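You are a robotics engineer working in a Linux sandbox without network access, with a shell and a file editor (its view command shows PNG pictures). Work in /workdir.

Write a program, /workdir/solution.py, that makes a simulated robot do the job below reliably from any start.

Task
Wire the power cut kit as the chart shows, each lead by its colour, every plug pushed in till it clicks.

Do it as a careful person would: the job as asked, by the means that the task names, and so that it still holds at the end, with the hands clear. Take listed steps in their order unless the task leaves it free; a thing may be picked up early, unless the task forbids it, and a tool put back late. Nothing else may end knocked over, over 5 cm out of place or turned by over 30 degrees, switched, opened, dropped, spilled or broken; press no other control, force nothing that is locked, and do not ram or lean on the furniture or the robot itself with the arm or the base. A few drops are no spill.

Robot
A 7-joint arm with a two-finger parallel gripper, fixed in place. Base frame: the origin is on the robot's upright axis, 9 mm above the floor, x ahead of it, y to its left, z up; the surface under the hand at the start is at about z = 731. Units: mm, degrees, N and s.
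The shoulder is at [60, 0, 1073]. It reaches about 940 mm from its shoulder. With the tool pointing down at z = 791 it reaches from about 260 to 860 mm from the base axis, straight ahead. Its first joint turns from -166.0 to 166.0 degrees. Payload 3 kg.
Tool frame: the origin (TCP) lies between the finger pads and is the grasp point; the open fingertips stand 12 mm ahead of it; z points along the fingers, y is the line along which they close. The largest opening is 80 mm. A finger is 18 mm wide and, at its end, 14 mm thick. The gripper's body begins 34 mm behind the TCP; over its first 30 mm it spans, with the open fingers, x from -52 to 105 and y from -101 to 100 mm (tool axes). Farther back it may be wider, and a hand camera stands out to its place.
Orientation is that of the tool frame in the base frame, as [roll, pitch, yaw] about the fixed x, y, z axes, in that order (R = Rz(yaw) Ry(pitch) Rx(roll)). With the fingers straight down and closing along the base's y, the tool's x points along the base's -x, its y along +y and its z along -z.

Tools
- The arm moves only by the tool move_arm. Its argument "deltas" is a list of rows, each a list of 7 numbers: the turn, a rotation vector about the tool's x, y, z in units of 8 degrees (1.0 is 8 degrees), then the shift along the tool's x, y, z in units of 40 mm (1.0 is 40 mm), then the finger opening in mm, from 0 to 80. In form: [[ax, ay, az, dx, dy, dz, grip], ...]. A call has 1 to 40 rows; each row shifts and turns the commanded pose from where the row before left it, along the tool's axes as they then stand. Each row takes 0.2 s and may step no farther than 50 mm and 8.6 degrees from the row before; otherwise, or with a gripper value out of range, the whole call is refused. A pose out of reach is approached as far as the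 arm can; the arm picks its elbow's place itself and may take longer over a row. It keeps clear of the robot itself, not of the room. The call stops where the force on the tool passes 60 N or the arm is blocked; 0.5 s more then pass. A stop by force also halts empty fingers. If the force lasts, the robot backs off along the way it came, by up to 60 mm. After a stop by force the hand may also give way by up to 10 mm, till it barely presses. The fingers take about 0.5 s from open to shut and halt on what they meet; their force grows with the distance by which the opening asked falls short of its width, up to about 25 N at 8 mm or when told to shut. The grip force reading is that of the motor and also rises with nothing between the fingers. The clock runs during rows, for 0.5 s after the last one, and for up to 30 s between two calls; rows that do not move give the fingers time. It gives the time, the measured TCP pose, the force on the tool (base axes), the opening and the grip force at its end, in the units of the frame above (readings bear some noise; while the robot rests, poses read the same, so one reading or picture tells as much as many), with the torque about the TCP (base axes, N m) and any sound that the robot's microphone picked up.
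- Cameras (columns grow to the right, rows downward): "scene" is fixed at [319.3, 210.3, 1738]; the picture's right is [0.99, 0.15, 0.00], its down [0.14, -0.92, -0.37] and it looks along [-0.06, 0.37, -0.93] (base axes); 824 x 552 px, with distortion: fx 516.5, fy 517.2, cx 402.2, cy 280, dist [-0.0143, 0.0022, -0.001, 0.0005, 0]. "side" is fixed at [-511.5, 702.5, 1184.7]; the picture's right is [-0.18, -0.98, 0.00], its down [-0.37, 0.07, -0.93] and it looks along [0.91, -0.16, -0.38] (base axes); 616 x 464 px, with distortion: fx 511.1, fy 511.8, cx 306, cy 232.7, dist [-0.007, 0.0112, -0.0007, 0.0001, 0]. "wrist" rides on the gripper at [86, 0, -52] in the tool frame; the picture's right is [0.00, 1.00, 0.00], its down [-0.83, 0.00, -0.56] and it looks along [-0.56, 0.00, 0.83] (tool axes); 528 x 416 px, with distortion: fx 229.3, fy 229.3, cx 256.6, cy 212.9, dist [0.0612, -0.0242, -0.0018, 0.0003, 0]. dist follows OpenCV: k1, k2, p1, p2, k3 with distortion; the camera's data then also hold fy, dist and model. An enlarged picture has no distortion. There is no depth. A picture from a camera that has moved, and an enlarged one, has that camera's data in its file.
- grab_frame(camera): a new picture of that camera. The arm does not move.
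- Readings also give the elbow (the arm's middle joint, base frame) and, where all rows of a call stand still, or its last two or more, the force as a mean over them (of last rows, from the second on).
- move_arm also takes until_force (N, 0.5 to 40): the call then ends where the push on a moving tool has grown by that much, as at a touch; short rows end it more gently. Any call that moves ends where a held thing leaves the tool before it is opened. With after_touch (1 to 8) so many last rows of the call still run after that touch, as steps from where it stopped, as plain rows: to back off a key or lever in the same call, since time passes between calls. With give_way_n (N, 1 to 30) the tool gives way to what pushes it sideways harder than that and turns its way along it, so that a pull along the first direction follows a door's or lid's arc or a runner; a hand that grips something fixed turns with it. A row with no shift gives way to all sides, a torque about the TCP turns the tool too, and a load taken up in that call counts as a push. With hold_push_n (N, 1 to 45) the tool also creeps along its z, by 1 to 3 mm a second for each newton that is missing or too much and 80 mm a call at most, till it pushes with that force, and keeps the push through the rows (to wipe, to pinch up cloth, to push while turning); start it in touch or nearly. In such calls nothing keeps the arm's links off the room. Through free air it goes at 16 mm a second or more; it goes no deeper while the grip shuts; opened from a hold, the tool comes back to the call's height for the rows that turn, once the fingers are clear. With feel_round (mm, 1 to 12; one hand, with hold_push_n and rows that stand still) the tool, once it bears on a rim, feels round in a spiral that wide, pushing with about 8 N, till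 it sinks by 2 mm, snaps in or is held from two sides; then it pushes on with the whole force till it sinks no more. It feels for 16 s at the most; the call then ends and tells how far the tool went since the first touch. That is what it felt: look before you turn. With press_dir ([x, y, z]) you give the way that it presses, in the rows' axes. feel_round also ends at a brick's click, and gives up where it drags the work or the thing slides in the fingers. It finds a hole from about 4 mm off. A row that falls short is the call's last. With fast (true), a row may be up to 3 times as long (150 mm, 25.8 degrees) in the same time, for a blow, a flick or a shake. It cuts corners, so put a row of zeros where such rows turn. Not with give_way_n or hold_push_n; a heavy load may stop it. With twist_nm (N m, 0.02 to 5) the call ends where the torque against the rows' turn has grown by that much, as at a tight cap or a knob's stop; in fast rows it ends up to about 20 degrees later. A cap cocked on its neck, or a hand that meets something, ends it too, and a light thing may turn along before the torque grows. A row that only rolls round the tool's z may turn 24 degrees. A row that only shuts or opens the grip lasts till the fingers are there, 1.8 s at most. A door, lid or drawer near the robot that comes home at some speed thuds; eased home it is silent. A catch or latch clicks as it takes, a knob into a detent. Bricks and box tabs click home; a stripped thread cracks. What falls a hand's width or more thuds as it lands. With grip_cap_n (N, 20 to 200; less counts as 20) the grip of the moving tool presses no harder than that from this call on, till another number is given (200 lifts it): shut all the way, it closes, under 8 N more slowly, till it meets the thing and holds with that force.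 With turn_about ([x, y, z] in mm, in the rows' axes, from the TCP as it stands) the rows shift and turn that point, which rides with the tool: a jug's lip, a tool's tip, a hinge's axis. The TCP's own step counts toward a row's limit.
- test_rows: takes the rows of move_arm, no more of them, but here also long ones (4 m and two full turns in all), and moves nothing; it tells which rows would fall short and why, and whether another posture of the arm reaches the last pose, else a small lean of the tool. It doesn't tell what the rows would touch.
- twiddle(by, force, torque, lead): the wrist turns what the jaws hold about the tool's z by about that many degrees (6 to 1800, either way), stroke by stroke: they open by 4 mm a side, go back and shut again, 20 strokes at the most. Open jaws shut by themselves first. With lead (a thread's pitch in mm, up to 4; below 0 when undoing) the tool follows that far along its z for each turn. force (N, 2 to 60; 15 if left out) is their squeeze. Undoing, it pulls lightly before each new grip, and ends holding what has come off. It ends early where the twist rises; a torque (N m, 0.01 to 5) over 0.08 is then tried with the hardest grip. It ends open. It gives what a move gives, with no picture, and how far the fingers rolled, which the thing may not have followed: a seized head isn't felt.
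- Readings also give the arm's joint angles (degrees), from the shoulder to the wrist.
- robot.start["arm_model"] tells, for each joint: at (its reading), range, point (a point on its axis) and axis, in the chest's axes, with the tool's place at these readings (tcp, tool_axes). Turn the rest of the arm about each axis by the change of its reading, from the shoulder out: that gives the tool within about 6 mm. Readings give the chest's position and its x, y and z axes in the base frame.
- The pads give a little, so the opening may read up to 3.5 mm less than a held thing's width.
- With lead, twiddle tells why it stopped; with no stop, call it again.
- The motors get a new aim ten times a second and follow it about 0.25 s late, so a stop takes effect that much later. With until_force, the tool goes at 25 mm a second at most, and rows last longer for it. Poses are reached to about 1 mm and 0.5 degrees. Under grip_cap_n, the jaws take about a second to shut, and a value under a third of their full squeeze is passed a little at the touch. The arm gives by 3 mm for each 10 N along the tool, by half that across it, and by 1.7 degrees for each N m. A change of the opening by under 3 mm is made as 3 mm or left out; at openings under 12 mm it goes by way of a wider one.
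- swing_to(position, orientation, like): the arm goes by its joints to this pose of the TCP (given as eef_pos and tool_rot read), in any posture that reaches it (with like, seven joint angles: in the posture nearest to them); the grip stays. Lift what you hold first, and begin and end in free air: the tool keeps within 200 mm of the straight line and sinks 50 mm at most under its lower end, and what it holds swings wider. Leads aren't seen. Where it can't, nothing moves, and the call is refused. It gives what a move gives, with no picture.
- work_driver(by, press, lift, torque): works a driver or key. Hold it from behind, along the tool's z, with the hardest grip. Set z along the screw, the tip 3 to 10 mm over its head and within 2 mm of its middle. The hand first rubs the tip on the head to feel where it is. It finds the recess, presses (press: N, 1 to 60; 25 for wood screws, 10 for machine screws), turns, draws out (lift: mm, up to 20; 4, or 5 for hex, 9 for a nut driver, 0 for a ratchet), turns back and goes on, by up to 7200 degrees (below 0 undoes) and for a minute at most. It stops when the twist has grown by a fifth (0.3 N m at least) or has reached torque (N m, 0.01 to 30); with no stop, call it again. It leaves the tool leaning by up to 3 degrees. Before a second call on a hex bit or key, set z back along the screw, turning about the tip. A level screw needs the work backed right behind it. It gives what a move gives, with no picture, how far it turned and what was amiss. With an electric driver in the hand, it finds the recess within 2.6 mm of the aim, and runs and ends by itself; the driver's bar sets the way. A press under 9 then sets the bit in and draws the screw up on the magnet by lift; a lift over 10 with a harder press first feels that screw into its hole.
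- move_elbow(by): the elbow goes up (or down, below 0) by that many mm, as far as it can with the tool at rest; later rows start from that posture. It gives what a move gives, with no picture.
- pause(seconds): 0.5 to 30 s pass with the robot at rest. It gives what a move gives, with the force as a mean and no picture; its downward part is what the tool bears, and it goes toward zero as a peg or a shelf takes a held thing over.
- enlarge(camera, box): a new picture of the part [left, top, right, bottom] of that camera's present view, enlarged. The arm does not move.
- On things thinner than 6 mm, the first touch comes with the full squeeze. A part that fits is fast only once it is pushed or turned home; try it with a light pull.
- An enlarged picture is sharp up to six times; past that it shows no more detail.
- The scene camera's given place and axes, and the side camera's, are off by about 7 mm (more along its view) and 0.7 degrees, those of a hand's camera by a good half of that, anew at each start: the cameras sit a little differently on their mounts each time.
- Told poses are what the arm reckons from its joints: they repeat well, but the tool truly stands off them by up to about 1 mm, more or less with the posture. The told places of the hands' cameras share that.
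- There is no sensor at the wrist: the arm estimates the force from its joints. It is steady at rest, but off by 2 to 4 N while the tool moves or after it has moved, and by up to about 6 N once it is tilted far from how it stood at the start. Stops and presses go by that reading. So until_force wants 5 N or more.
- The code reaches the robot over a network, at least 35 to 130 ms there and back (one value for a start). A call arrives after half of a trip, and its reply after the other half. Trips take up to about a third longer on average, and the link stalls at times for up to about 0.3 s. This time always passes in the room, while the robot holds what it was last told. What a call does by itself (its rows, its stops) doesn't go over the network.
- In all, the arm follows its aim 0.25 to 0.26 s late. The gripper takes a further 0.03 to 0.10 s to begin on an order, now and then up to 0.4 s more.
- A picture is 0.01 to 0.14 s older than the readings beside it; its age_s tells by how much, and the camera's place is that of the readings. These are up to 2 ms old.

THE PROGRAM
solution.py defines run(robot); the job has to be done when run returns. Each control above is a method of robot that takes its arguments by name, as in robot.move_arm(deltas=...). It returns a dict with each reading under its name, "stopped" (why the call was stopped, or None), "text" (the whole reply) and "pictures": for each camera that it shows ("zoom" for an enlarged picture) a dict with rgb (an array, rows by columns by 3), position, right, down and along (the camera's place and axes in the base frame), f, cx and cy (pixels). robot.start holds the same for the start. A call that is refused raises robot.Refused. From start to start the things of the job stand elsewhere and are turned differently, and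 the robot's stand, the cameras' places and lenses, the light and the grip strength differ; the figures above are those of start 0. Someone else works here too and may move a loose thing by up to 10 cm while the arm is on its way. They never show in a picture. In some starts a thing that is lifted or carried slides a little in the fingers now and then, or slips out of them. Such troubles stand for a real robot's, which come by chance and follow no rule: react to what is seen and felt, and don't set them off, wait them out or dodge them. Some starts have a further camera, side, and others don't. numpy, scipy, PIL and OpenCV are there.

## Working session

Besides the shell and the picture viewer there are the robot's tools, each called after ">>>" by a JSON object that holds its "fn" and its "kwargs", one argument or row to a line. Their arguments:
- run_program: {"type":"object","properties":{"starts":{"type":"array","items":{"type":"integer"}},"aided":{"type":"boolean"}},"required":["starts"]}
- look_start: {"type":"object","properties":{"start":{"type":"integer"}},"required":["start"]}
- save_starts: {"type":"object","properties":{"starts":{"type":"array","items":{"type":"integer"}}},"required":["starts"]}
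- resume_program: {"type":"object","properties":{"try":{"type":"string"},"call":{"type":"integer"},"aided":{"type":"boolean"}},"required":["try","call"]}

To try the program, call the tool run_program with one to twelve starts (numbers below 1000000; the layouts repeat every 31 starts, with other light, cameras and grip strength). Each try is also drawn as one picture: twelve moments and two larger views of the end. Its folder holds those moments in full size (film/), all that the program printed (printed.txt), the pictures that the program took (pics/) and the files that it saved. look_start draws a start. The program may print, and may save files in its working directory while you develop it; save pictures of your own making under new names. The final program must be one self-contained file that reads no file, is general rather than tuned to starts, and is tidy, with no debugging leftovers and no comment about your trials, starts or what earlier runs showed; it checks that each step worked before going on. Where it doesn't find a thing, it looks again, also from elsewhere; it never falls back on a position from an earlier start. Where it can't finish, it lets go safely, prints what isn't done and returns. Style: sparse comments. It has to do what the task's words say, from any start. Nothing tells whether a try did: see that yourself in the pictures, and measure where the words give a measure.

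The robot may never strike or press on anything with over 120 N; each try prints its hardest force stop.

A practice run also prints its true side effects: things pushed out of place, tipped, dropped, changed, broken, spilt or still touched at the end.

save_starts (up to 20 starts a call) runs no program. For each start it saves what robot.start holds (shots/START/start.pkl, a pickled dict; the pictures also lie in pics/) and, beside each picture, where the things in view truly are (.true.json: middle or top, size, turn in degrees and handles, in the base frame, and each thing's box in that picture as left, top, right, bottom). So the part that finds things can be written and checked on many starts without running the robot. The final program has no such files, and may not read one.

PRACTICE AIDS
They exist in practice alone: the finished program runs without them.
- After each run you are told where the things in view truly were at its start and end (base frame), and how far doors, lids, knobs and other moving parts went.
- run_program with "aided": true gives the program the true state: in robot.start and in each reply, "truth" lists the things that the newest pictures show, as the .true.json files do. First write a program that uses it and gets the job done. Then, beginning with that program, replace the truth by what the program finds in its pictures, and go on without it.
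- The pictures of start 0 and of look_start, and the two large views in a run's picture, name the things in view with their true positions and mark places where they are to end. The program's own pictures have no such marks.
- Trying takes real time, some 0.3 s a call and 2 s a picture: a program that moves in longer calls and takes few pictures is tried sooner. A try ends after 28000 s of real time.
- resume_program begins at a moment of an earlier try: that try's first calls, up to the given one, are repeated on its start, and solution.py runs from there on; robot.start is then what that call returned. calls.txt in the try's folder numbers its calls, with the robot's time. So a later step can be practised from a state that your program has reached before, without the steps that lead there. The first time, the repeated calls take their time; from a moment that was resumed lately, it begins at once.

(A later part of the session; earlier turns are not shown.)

View /workdir/v/a.jpg

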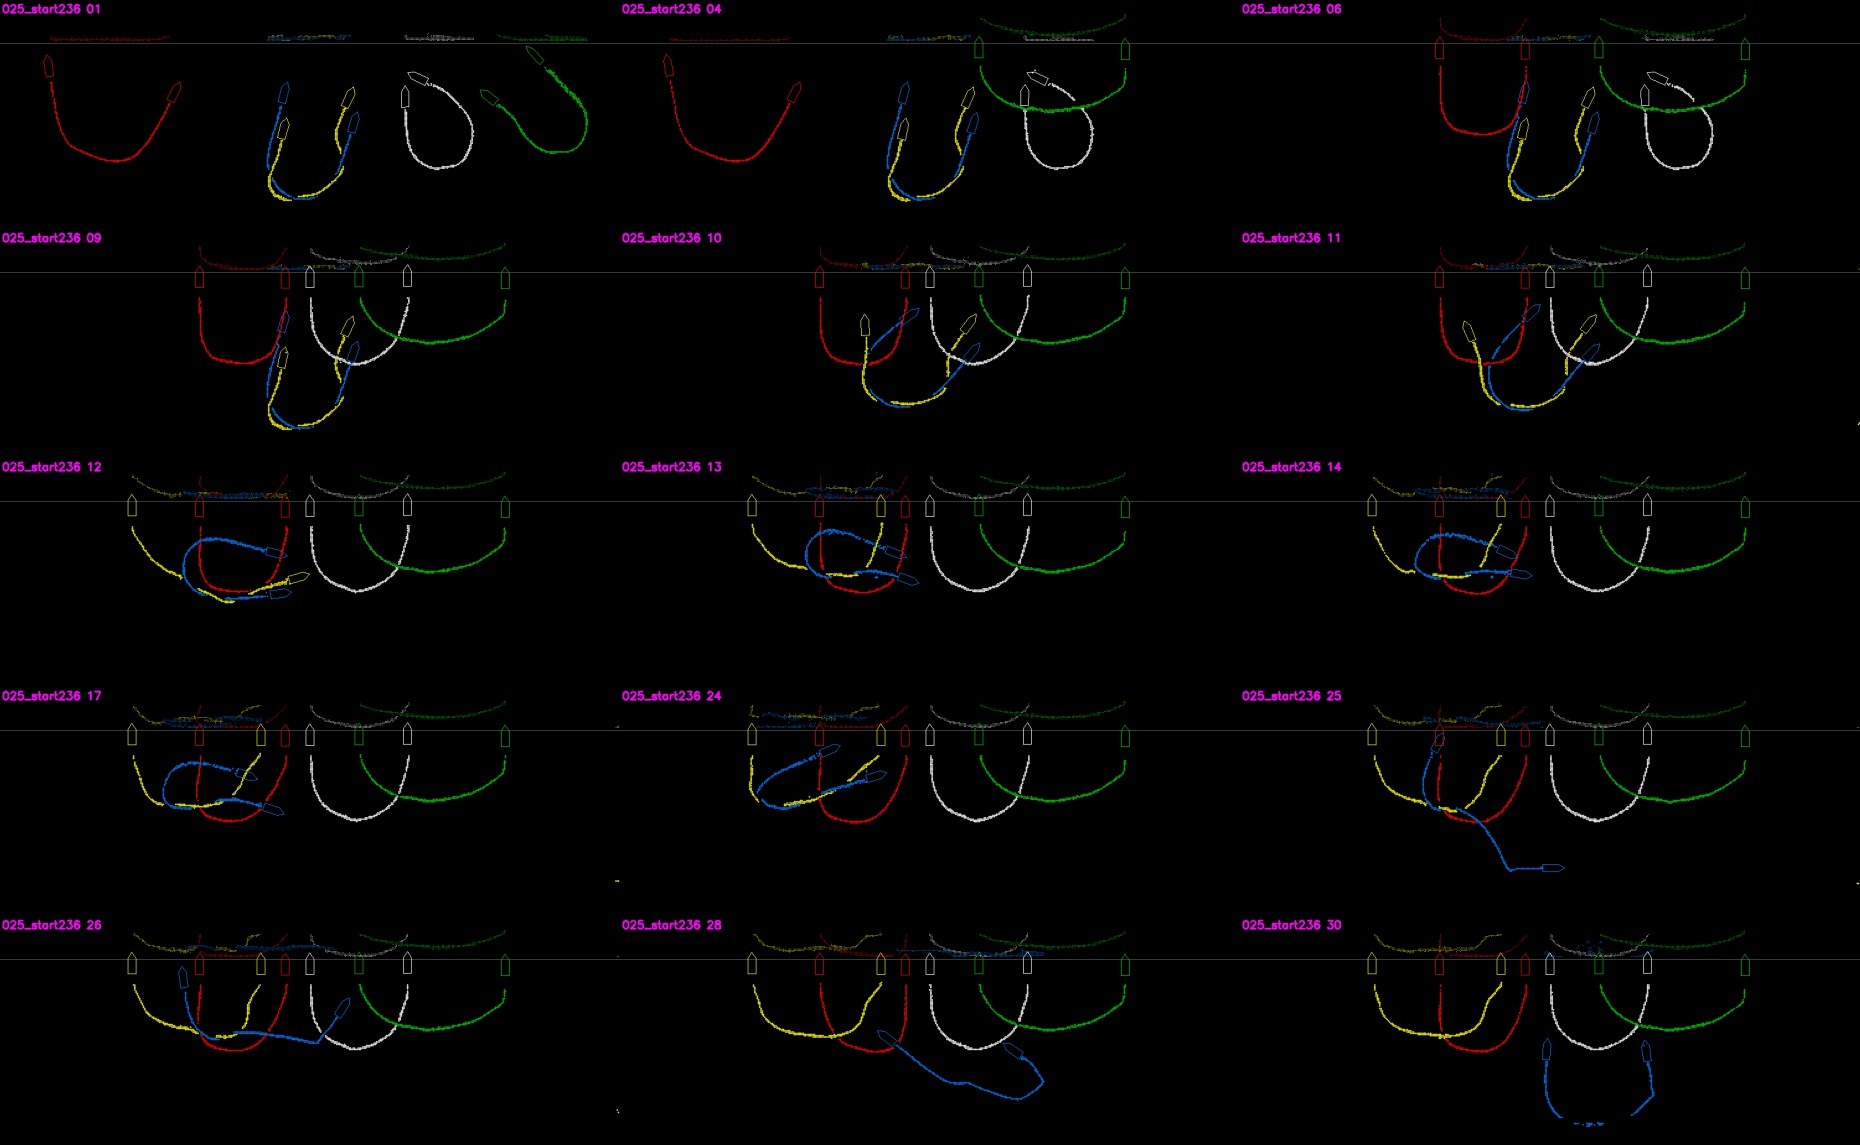

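View /workdir/v/b.jpg

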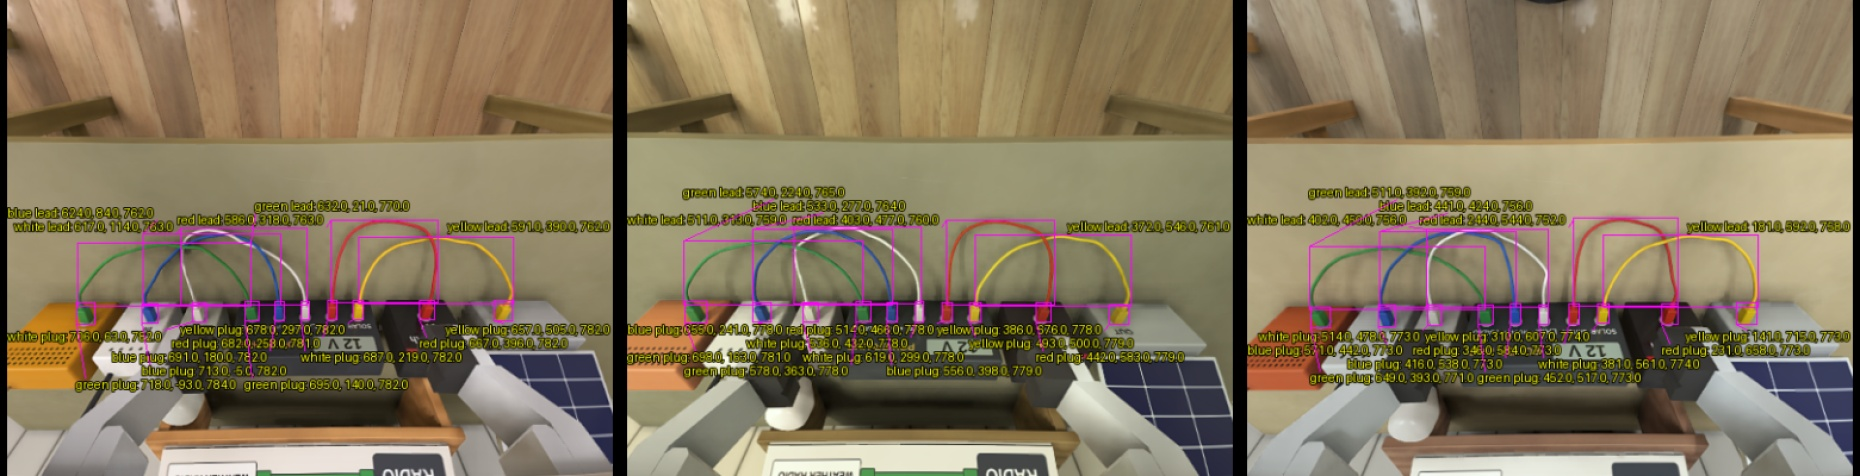

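```bash
cd /workdir && cat src/a_core.py src/b_kit.py
```

```text
"""Wires the power cut kit: five leads, each from its hub socket to its device.

Places are given in the kit's frame: the origin is on the table under the hub's middle
socket, x runs to the right along the devices' fronts, y into them and z up.
"""
from collections import Counter
from dataclasses import dataclass, replace
from functools import cached_property
from itertools import combinations, permutations

import cv2
import numpy as np
from scipy import ndimage
from scipy.optimize import least_squares
from scipy.sparse.csgraph import dijkstra
from scipy.spatial import cKDTree
from scipy.spatial.transform import Rotation

X, Y, Z = np.eye(3)

SOCKETS = ("solar panel", "battery pack", "hub solar", "hub battery", "hub lamp",
           "hub router", "hub radio", "standby lamp", "router", "weather radio")
# Each lead's left and right socket.
CHART = {
    "yellow": ("solar panel", "hub solar"),
    "red": ("battery pack", "hub battery"),
    "white": ("hub lamp", "standby lamp"),
    "blue": ("hub router", "router"),
    "green": ("hub radio", "weather radio"),
}
COLOURS = tuple(CHART)

ROUGH_TABLE = 740.0
SOCKET_HEIGHT = 39.0
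HUB_PITCH = 42.0
PAD_CORNER = np.array([8.8, 8.8, -5.0])
TABLE_EDGE = -215.0
PLUG_SIZE = (12.6, 25.0, 11.5)
TILT = 29.0
FINGER_DROP = 13.9
YAW_RANGE = (-110, 200)
HOVER = 85.0
PARK = (0.0, -230.0, 250.0)
GUARD = 9
SNAG = 14
PUSH = 34
HARDEST_PUSH = 44
STIFFNESS = 3.0
SAG = 1.3
# Where to try for a socket: toward the lead's other end, and upward.
SEARCH = ((0.4, 0.2), (0.7, 2.2), (1.7, 0), (0, -2.4), (-1.3, 0.5), (0.5, -4.8), (0, 4.8), (2.8, 1), (-2.8, 1))
# Pitch and yaw by which a plug that sticks halfway is rocked.
ROCKING = ((0, 0), (4, 0), (8, 0), (0, 0), (-4, 0), (-8, 0), (0, 3), (0, -3), (11, 0), (0, 0))
MOST_STEPS = 40
SHORTEST_CORD = 305.0
WIDE_PLUG = 14.2


class Trouble(Exception):
    """A step did not work."""


class Slip(Exception):
    """What was held has left the fingers."""


def unit(v):
    v = np.asarray(v, float)
    return v / np.maximum(np.linalg.norm(v, axis=-1, keepdims=True), 1e-9)


def norm(v):
    return np.linalg.norm(v, axis=-1)


def turn(axis, degrees):
    return Rotation.from_rotvec(np.multiply.outer(np.radians(degrees), axis)).as_matrix()


def wrap(degrees, period=360):
    return (degrees + period / 2) % period - period / 2


def heading(v):
    return float(np.degrees(np.arctan2(-v[0], v[1])))


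def hand(yaw=0.0, tilt=0.0, roll=0.0):
    """Tool axes facing y with the camera behind, the fingertips tilted forward."""
    return turn(Z, yaw) @ turn(Y, roll) @ turn(X, tilt) @ np.c_[-Y, -X, -Z]


def lattice(*steps):
    return np.stack(np.meshgrid(*steps, indexing="ij"), -1).reshape(-1, len(steps))


def meet(place, rays, axis, level):
    """Where rays from that place meet the plane on which that coordinate equals level."""
    return place + rays * ((level - place[axis]) / (rays[..., axis, None] + 1e-9))


def sample(image, uv, outside=0.0):
    uv = np.asarray(uv, np.float32)
    flat = uv.reshape(-1, 2)
    padded = np.pad(flat, ((0, 512 - len(flat) % 512), (0, 0))).reshape(-1, 512, 2)
    got = cv2.remap(image, padded, None, cv2.INTER_LINEAR, borderValue=(outside,) * 4)
    return got.reshape(-1, *image.shape[2:])[:len(flat)].reshape(uv.shape[:-1] + image.shape[2:])


class View:
    """A picture and the place it was taken from."""

    def __init__(self, picture):
        self.rgb = picture["rgb"]
        self.told_place = np.array(picture["position"], float)
        axes = np.c_[picture["right"], picture["down"], picture["along"]]
        self.told_axes = Rotation.from_matrix(axes).as_matrix()
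        self.place, self.axes = self.told_place, self.told_axes
        self.focal = np.array([picture["f"], picture.get("fy", picture["f"])], float)
        self.centre = np.array([picture["cx"], picture["cy"]], float)
        self.dist = np.array(picture.get("dist", np.zeros(5)), float)

    def settle(self, mount, origin, axes):
        """Corrects the pose by the mount's error and puts it into the given frame."""
        self.place = (self.told_place + self.told_axes @ mount[:3] - origin) @ axes
        self.axes = axes.T @ self.told_axes @ turn(mount[3:], 1)
        return self

    def project(self, points):
        q = (np.asarray(points) - self.place) @ self.axes
        depth = np.maximum(q[..., 2], 1.0)
        x, y = q[..., 0] / depth, q[..., 1] / depth
        k1, k2, p1, p2, k3 = self.dist
        r2 = np.minimum(x * x + y * y, 2.4)
        gain = 1 + r2 * (k1 + r2 * (k2 + r2 * k3))
        u = x * gain + 2 * p1 * x * y + p2 * (r2 + 2 * x * x)
        v = y * gain + 2 * p2 * x * y + p1 * (r2 + 2 * y * y)
        return np.stack([u, v], -1) * self.focal + self.centre

    def rays(self, uv):
        uv = np.asarray(uv, float)
        plain = ((uv - self.centre) / self.focal).reshape(-1, 1, 2)
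        q = cv2.undistortPoints(plain, np.eye(3), self.dist).reshape(uv.shape)
        return unit(q @ self.axes[:, :2].T + self.axes[:, 2])

    def hit(self, uv, axis, level):
        return meet(self.place, self.rays(uv), axis, level)

    def shows(self, uv, margin=0):
        return np.all((uv >= margin) & (uv <= np.array(self.rgb.shape[1::-1]) - 1 - margin), -1)


class Arm:
    """The robot, driven in a frame of choice."""

    def __init__(self, robot):
        self.robot = robot
        self.origin, self.axes = np.zeros(3), np.eye(3)
        self.mount = np.zeros(6)
        self.grip = 80.0
        self.reading = robot.start
        self.clicks = self.pops = 0
        self.aim = self.pose
        self.wide = View(robot.start["pictures"]["wrist"])
        self.mountings = []
        self.note_mounting(self.wide)

    def note_mounting(self, view):
        axes = self.axes @ self.pose[1]
        self.mountings.append(np.c_[axes.T @ view.told_axes,
                                    (view.told_place - self.reading["eef_pos"]) @ axes])

    def camera(self, place=np.zeros(3), axes=np.eye(3), mount=None):
        """The wrist camera as it would stand with the tool at that pose."""
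        mean = np.mean(self.mountings, 0)
        self.wide.told_place, self.wide.told_axes = place + axes @ mean[:, 3], axes @ mean[:, :3]
        return self.wide.settle(self.mount if mount is None else mount, np.zeros(3), np.eye(3))

    def reframe(self, origin, axes):
        self.aim = (self.aim[0] - origin) @ axes, axes.T @ self.aim[1]
        self.origin, self.axes = self.origin + self.axes @ origin, self.axes @ axes

    @property
    def pose(self):
        axes = Rotation.from_euler("xyz", self.reading["tool_rot"], degrees=True).as_matrix()
        return (np.array(self.reading["eef_pos"]) - self.origin) @ self.axes, self.axes.T @ axes

    @property
    def force(self):
        return np.array(self.reading["force"]) @ self.axes

    @property
    def opening(self):
        return self.reading["opening"]

    def send(self, rows, **options):
        self.reading = self.robot.move_arm(deltas=rows, **options)
        sounds = " ".join(line for line in self.reading["text"].splitlines() if line.startswith("heard"))
        self.clicks += "snap" in sounds or "click" in sounds
        self.pops += sounds.count("pop")

    def rows(self, poses, step=40.0, swing=8.0):
        rows, (place, axes) = [], self.aim
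        for goal, goal_axes in poses:
            spin = Rotation.from_matrix(axes.T @ goal_axes).as_rotvec(degrees=True)
            shift = np.asarray(goal, float) - place
            n = int(max(norm(shift) / step, norm(spin) / swing)) + 1
            for i in range(n):
                local = shift @ (axes @ turn(spin, i / n))
                rows.append([float(v) for v in (*spin / n / 8, *local / n / 40, self.grip)])
            place, axes = place + shift, goal_axes
        return rows

    def move(self, *poses, step=40.0, swing=8.0, **options):
        """Goes through the poses in straight lines; False if the arm was stopped or fell short."""
        rows = self.rows(poses, step, swing)
        for i in range(0, len(rows), 40):
            self.send(rows[i:i + 40], **options)
            if self.reading["stopped"] or self.fell_short:
                self.aim = self.pose
                return False
        self.aim = np.asarray(poses[-1][0], float), poses[-1][1]
        if norm(self.force) < 6 and norm(self.aim[0] - self.pose[0]) > 3:
            self.aim = self.pose
        return True

    @property
    def fell_short(self):
        return "out of reach" in self.reading["text"]

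    def shift(self, by, **options):
        return self.move((self.aim[0] + by, self.aim[1]), **options)

    def from_base(self, place):
        return (place + self.origin @ self.axes) * [1, 1, 0]

    def reaches(self, poses):
        """Whether the arm can follow these poses without ending at full stretch."""
        place, axes = poses[-1]
        rows = self.rows(poses + [(place + 20 * unit(self.from_base(place)), axes)], 99, 40)[:40]
        return "every row is in reach" in self.robot.test_rows(deltas=rows)["text"]

    @property
    def joints(self):
        return self.reading["joint angles"]

    def joint_axis(self, index):
        model, spin = self.robot.start["arm_model"], np.eye(3)
        for axis, at, angle in zip(model["axis"][:index], model["at"], self.joints):
            spin = spin @ turn(np.array(axis), angle - at)
        return spin @ model["axis"][index] @ self.axes

    @property
    def wrist_awry(self):
        return abs(self.joints[4]) > 80 or self.joints[5] < -3

    def right_wrist(self):
        """Turns the tool about its TCP till the wrist is well away from flipping over."""
        for _ in range(12):
            (place, axes), (roll, bend) = self.aim, self.joints[4:6]
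            spin = turn(self.joint_axis(5), 10) if bend < 3 else turn(self.joint_axis(4), -25 * np.sign(roll))
            lean = Rotation.from_rotvec(np.cross(axes[:, 2], spin @ axes[:, 2])).as_matrix()
            if not self.move((place, lean @ axes), until_force=SNAG) or not self.wrist_awry:
                return

    @property
    def wound_up(self):
        return abs(self.joints[2]) > 65 or abs(self.joints[4]) > 120

    def unwind(self):
        """Takes the twist out of the arm, ending at the same upright tool pose."""
        like = list(self.robot.start["joint angles"])
        bearing = heading(self.reading["eef_pos"])
        like[0] = bearing + 90
        like[6] = wrap(bearing - heading(self.axes @ self.pose[1][:, 1]) + 135) - 45
        try:
            self.reading = self.robot.swing_to(position=self.reading["eef_pos"],
                                               orientation=self.reading["tool_rot"], like=like)
        except self.robot.Refused:
            print("the arm could not change its posture")
        self.aim = self.pose

    def settle(self, place, axes):
        """Goes to a pose in free air, and corrects what is left over."""
        self.move((place, axes), step=8)
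        for _ in range(2):
            self.aim = (place + self.pose[0]) / 2, Rotation.from_matrix([axes, self.pose[1]]).mean().as_matrix()
            self.move((place, axes), step=8)

    def ease(self):
        """Takes a push along y off."""
        for _ in range(4):
            if self.force[1] < -6:
                self.shift(0.2 * (self.force[1] + 2) * Y)

        self.grip = float(np.clip(opening, 0, 80))
        self.send([[0, 0, 0, 0, 0, 0, self.grip]])

    def look(self, at=None, zoom=1.0):
        """A wrist picture, whole or enlarged about a point."""
        if at is None:
            view = View(self.robot.grab_frame(camera="wrist")["pictures"]["wrist"])
            self.note_mounting(view)
        else:
            size = np.array(self.wide.rgb.shape[1::-1])
            half = size / zoom / 2
            middle = np.clip(self.camera(*self.pose).project(at), half, size - half)
            box = [int(v) for v in (*(middle - half), *(middle + half))]
            view = View(self.robot.enlarge(camera="wrist", box=box)["pictures"]["zoom"])
        return view.settle(self.mount, self.origin, self.axes)


# ---------------------------------------------------------------- finding the sockets

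def log_grey(view):
    return np.log(view.rgb.astype(np.float32).mean(2) + 12)


def find_holes(view, radii=(1.3, 1.8, 2.5, 3.5, 5.0)):
    """Pixels and strengths of dark spots that are paler all round."""
    grey = log_grey(view)
    size = grey.shape[::-1]
    best = np.zeros_like(grey)
    for r in radii:
        soft = cv2.GaussianBlur(grey, (0, 0), 0.4 * r)
        for wide, high in ((2.1, 1.7), (2.7, 1.6)):
            ring = [cv2.warpAffine(soft, np.float32([[1, 0, wide * r * np.cos(a)],
                                                     [0, 1, high * r * np.sin(a)]]), size)
                    for a in np.arange(8) * np.pi / 4]
            best = np.maximum(best, np.min(ring, 0) - soft)
    v, u = np.nonzero((best == cv2.dilate(best, np.ones((7, 7)))) & (best > 0.12))
    order = np.argsort(-best[v, u])[:150]
    return np.c_[u, v][order].astype(float), best[v, u][order]


def find_hub(view, level):
    """The hub's five sockets from left to right, if they are at about that height."""
    uv, strength = find_holes(view)
    if len(uv) < 4:
        return None
    spots, grey = view.hit(uv, 2, level), log_grey(view)
    tree = cKDTree(spots)
    best, found = 0.0, None
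    for i, j in tree.query_pairs(3.5 * HUB_PITCH):
        if np.cross(spots[j] - spots[i], spots[i] - view.place)[2] < 0:
            i, j = j, i
        pitch = (spots[j] - spots[i]) / 3
        row = spots[i] + np.arange(5)[:, None] * pitch
        off, index = tree.query(row[:4])
        if norm(pitch) < 0.85 * HUB_PITCH or off.max() > 6:
            continue
        rings = sample(grey, view.project(row - 6 * Z))
        between = sample(grey, view.project(row[:4] + pitch / 2))
        score = strength[index].min()
        if rings.min() - np.median(between) > 0.25 and score > best:
            best, found = score, row
    return found


def hole_centre(view, near):
    """The pixel at the middle of the socket's hole near that point, or None."""
    grey = view.rgb.astype(np.float32).mean(2)
    steps = np.arange(-48, 49) / 4
    grid = near + steps[None, :, None] * X + steps[:, None, None] * Z
    uv = view.project(grid)
    if not view.shows(uv).all():
        return None
    patch = cv2.GaussianBlur(sample(grey, uv), (0, 0), 1.0)
    close = norm(grid - near) < 4.5
    seed = np.unravel_index(np.where(close, cv2.GaussianBlur(patch, (0, 0), 5), 999).argmin(), close.shape)
    dark, pale = patch[seed], np.percentile(patch[norm(grid - grid[seed]) < 8], 70)
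    labels, _ = ndimage.label(patch < dark + 0.4 * (pale - dark))
    hole = grid[labels == labels[seed]]
    width, _, height = np.ptp(hole, axis=0)
    if pale < 1.4 * dark + 5 or not (4 < width < 15.5 and 2.2 < height < 8.5):
        return None
    return view.project(hole.mean(0))


def triangulate(sightings):
    """The point that the (view, pixel) pairs look at."""
    across = [np.eye(3) - np.outer(view.rays(uv), view.rays(uv)) for view, uv in sightings]
    return np.linalg.solve(sum(across), sum(a @ view.place for a, (view, _) in zip(across, sightings)))


def row_frame(points):
    """Axes with x along the points, which are ordered from left to right."""
    along = np.linalg.svd((points - points.mean(0)) * [1, 1, 0])[2][0]
    along *= np.sign(along @ (points[-1] - points[0]))
    return np.c_[along, np.cross(Z, along), Z]


def pad_corners(grey, camera, opening):
    """Each open pad's rear outer corner, as (place on the tool, pixel)."""
    corners = (PAD_CORNER + Y * opening / 2) * [[1, -1, 1], [1, 1, 1]]

    def match(corner, pixels):
        score = 0
        for run in (12 * Z, -14 * X):
            line = camera.project(corner + np.linspace(0.2, 1, 10)[:, None] * run)
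            out = unit((line[-1] - line[0])[::-1] * [1, -1])
            out *= 1.2 * np.sign(out[0] * corner[1])
            edge = pixels[:, None] + line - camera.project(corner)
            step = sample(grey, edge + out) - sample(grey, edge - out)
            score = score + np.sqrt(np.maximum(step, 0)).sum(1)
        return score

    across, fine = np.arange(-10, 10.1, 0.4), np.arange(-2.5, 2.51, 0.05)
    shifts = lattice(across, across, np.arange(-16, 16.1)) @ camera.axes.T
    shift = shifts[sum(match(c, camera.project(c + shifts)) for c in corners).argmax()]
    tries = [camera.project(c + shift) + lattice(fine, fine) for c in corners]
    return [(c, t[match(c, t).argmax()]) for c, t in zip(corners, tries)]


def adjust(arm, tracks, pads):
    """Solves for the wrist camera's mounting error and the tracked points together."""
    views = {id(view): view for track in tracks for view, _ in track}.values()

    def misfit(guess):
        mount, points = guess[:6], guess[6:].reshape(-1, 3)
        for view in views:
            view.settle(mount, arm.origin, arm.axes)
        camera = arm.camera(mount=mount)
        parts = [(view.project(p) - uv) / view.focal * norm(p - view.place) / 0.4
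                 for p, track in zip(points, tracks) for view, uv in track]
        parts += [(camera.project(p) - uv) / 0.5 for p, uv in pads] * 8
        return np.concatenate(parts + [mount[:3] / 4, mount[3:] / 0.4])

    start = np.r_[arm.mount, np.ravel([triangulate(track) for track in tracks])]
    solved = least_squares(misfit, start, loss="soft_l1", max_nfev=40)
    return solved.x[:6], solved.x[6:].reshape(-1, 3)


def locate_hub(arm):
    """Looks round for the hub and sets the arm's frame roughly on it."""
    scene = View(arm.robot.start["pictures"]["scene"])
    first = heading(scene.hit(scene.centre, 2, ROUGH_TABLE))
    level = ROUGH_TABLE + SOCKET_HEIGHT
    for offset in (0, -15, 15, -35, 35, 60, -60, -90):
        bearings = np.linspace(heading(arm.aim[0]), first + offset, 4)[1:]
        arm.move(*[(turn(Z, b) @ [0, 480, level + 210], hand(b, 5)) for b in bearings])
        row = find_hub(arm.look(), level)
        if row is None:
            row = find_hub(arm.look(turn(Z, bearings[-1]) @ [0, 760, level], 1.8), level)
        if row is None:
            continue
        axes, views, rows = row_frame(row), [], []
        for x in (-70, 70):
            arm.move((row[2] + axes @ [x, -160, 150], axes @ hand(0, 8)))
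            views.append(arm.look())
            rows.append(find_hub(views[-1], level))
        if all(r is not None for r in rows):
            row = np.array([triangulate([(v, v.project(r[i])) for v, r in zip(views, rows)])
                            for i in range(5)])
            arm.reframe(row.mean(0) - SOCKET_HEIGHT * Z, row_frame(row))
            return views
    raise Trouble("the hub was not found")


def socket_tracks(views):
    """Sightings of the holes along the devices' fronts, grouped by socket from left to right."""
    seen = []
    for view in views:
        uv, strength = find_holes(view)
        for spot in view.hit(uv[strength > 0.2], 1, 0.0) if (strength > 0.2).any() else ():
            slant = abs(spot[0] - view.place[0]) / abs(view.place[1])
            if abs(spot[2] - SOCKET_HEIGHT) < 9 and slant < 0.85:
                pixel = hole_centre(view, spot)
                if pixel is not None:
                    seen.append((view.hit(pixel, 1, 0.0)[0], view, pixel))
    seen.sort(key=lambda s: s[0])
    tracks, last = [], -np.inf
    for x, view, pixel in seen:
        if x - last > 14:
            tracks.append({})
        tracks[-1][id(view)], last = (view, pixel), x
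    tracks = [list(t.values()) for t in tracks if len(t) > 1]
    return [t for t in tracks if norm((triangulate(t) - SOCKET_HEIGHT * Z) / [np.inf, 20, 9]) < 1]


@dataclass
class Kit:
    sockets: dict
    white: np.ndarray

    @property
    def ends(self):
        return self.sockets[SOCKETS[0]][0] - 125, self.sockets[SOCKETS[-1]][0] + 100

    def seat(self, name):
        """The middle of a plug that is home in that socket."""
        return self.sockets[name] - PLUG_SIZE[1] / 2 * Y


def ring_colour(view, sockets):
    rings = np.concatenate([sockets + 6.5 * Z, sockets - 6.5 * Z])
    colour = np.median(sample(view.rgb.astype(np.float32), view.project(rings)), 0)
    return colour / colour.mean()


def measure_kit(arm):
    """Finds the ten sockets, calibrates the wrist camera on them and sets the arm's frame."""
    views = locate_hub(arm)
    rounds = ([(170, -110, 110), (290, -110, 110), (230, -150, 140), (60, -80, 100),
               (-60, -80, 100), (-180, -110, 110), (-280, -110, 110)],
              [(x, -120, 100) for x in range(-350, 400, 80)],
              [(x, -90, 90) for x in range(340, -350, -55)])
    for stands in rounds:
        for stand in stands:
            arm.move((stand, hand(0, 20)))
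            views.append(arm.look())
        tracks = socket_tracks(views)
        if len(tracks) == len(SOCKETS):
            break
    if len(tracks) < len(SOCKETS):
        raise Trouble("not all sockets were found")
    tracks = [tracks[i] for i in sorted(np.argsort([len(t) for t in tracks])[-len(SOCKETS):])]
    grey = np.mean([view.rgb.mean(2) for view in views], 0, dtype=np.float32)
    pads = pad_corners(grey, arm.camera(), 80)
    for _ in range(2):
        arm.mount, points = adjust(arm, tracks, pads)
        origin, axes = points[2:7].mean(0) - SOCKET_HEIGHT * Z, row_frame(points)
        arm.reframe(origin, axes)
        points = (points - origin) @ axes
        for view in views:
            view.settle(arm.mount, arm.origin, arm.axes)
        for track, point in zip(tracks, points):
            again = [(v, hole_centre(v, point)) for v in views if unit(point - v.place)[1] > 0.55]
            again = [(v, pixel) for v, pixel in again if pixel is not None]
            if len(again) > 1:
                track[:] = again
    nearest = min(views, key=lambda view: norm(view.place - points[5]))
    return Kit(dict(zip(SOCKETS, points)), ring_colour(nearest, points[3:7]))
```

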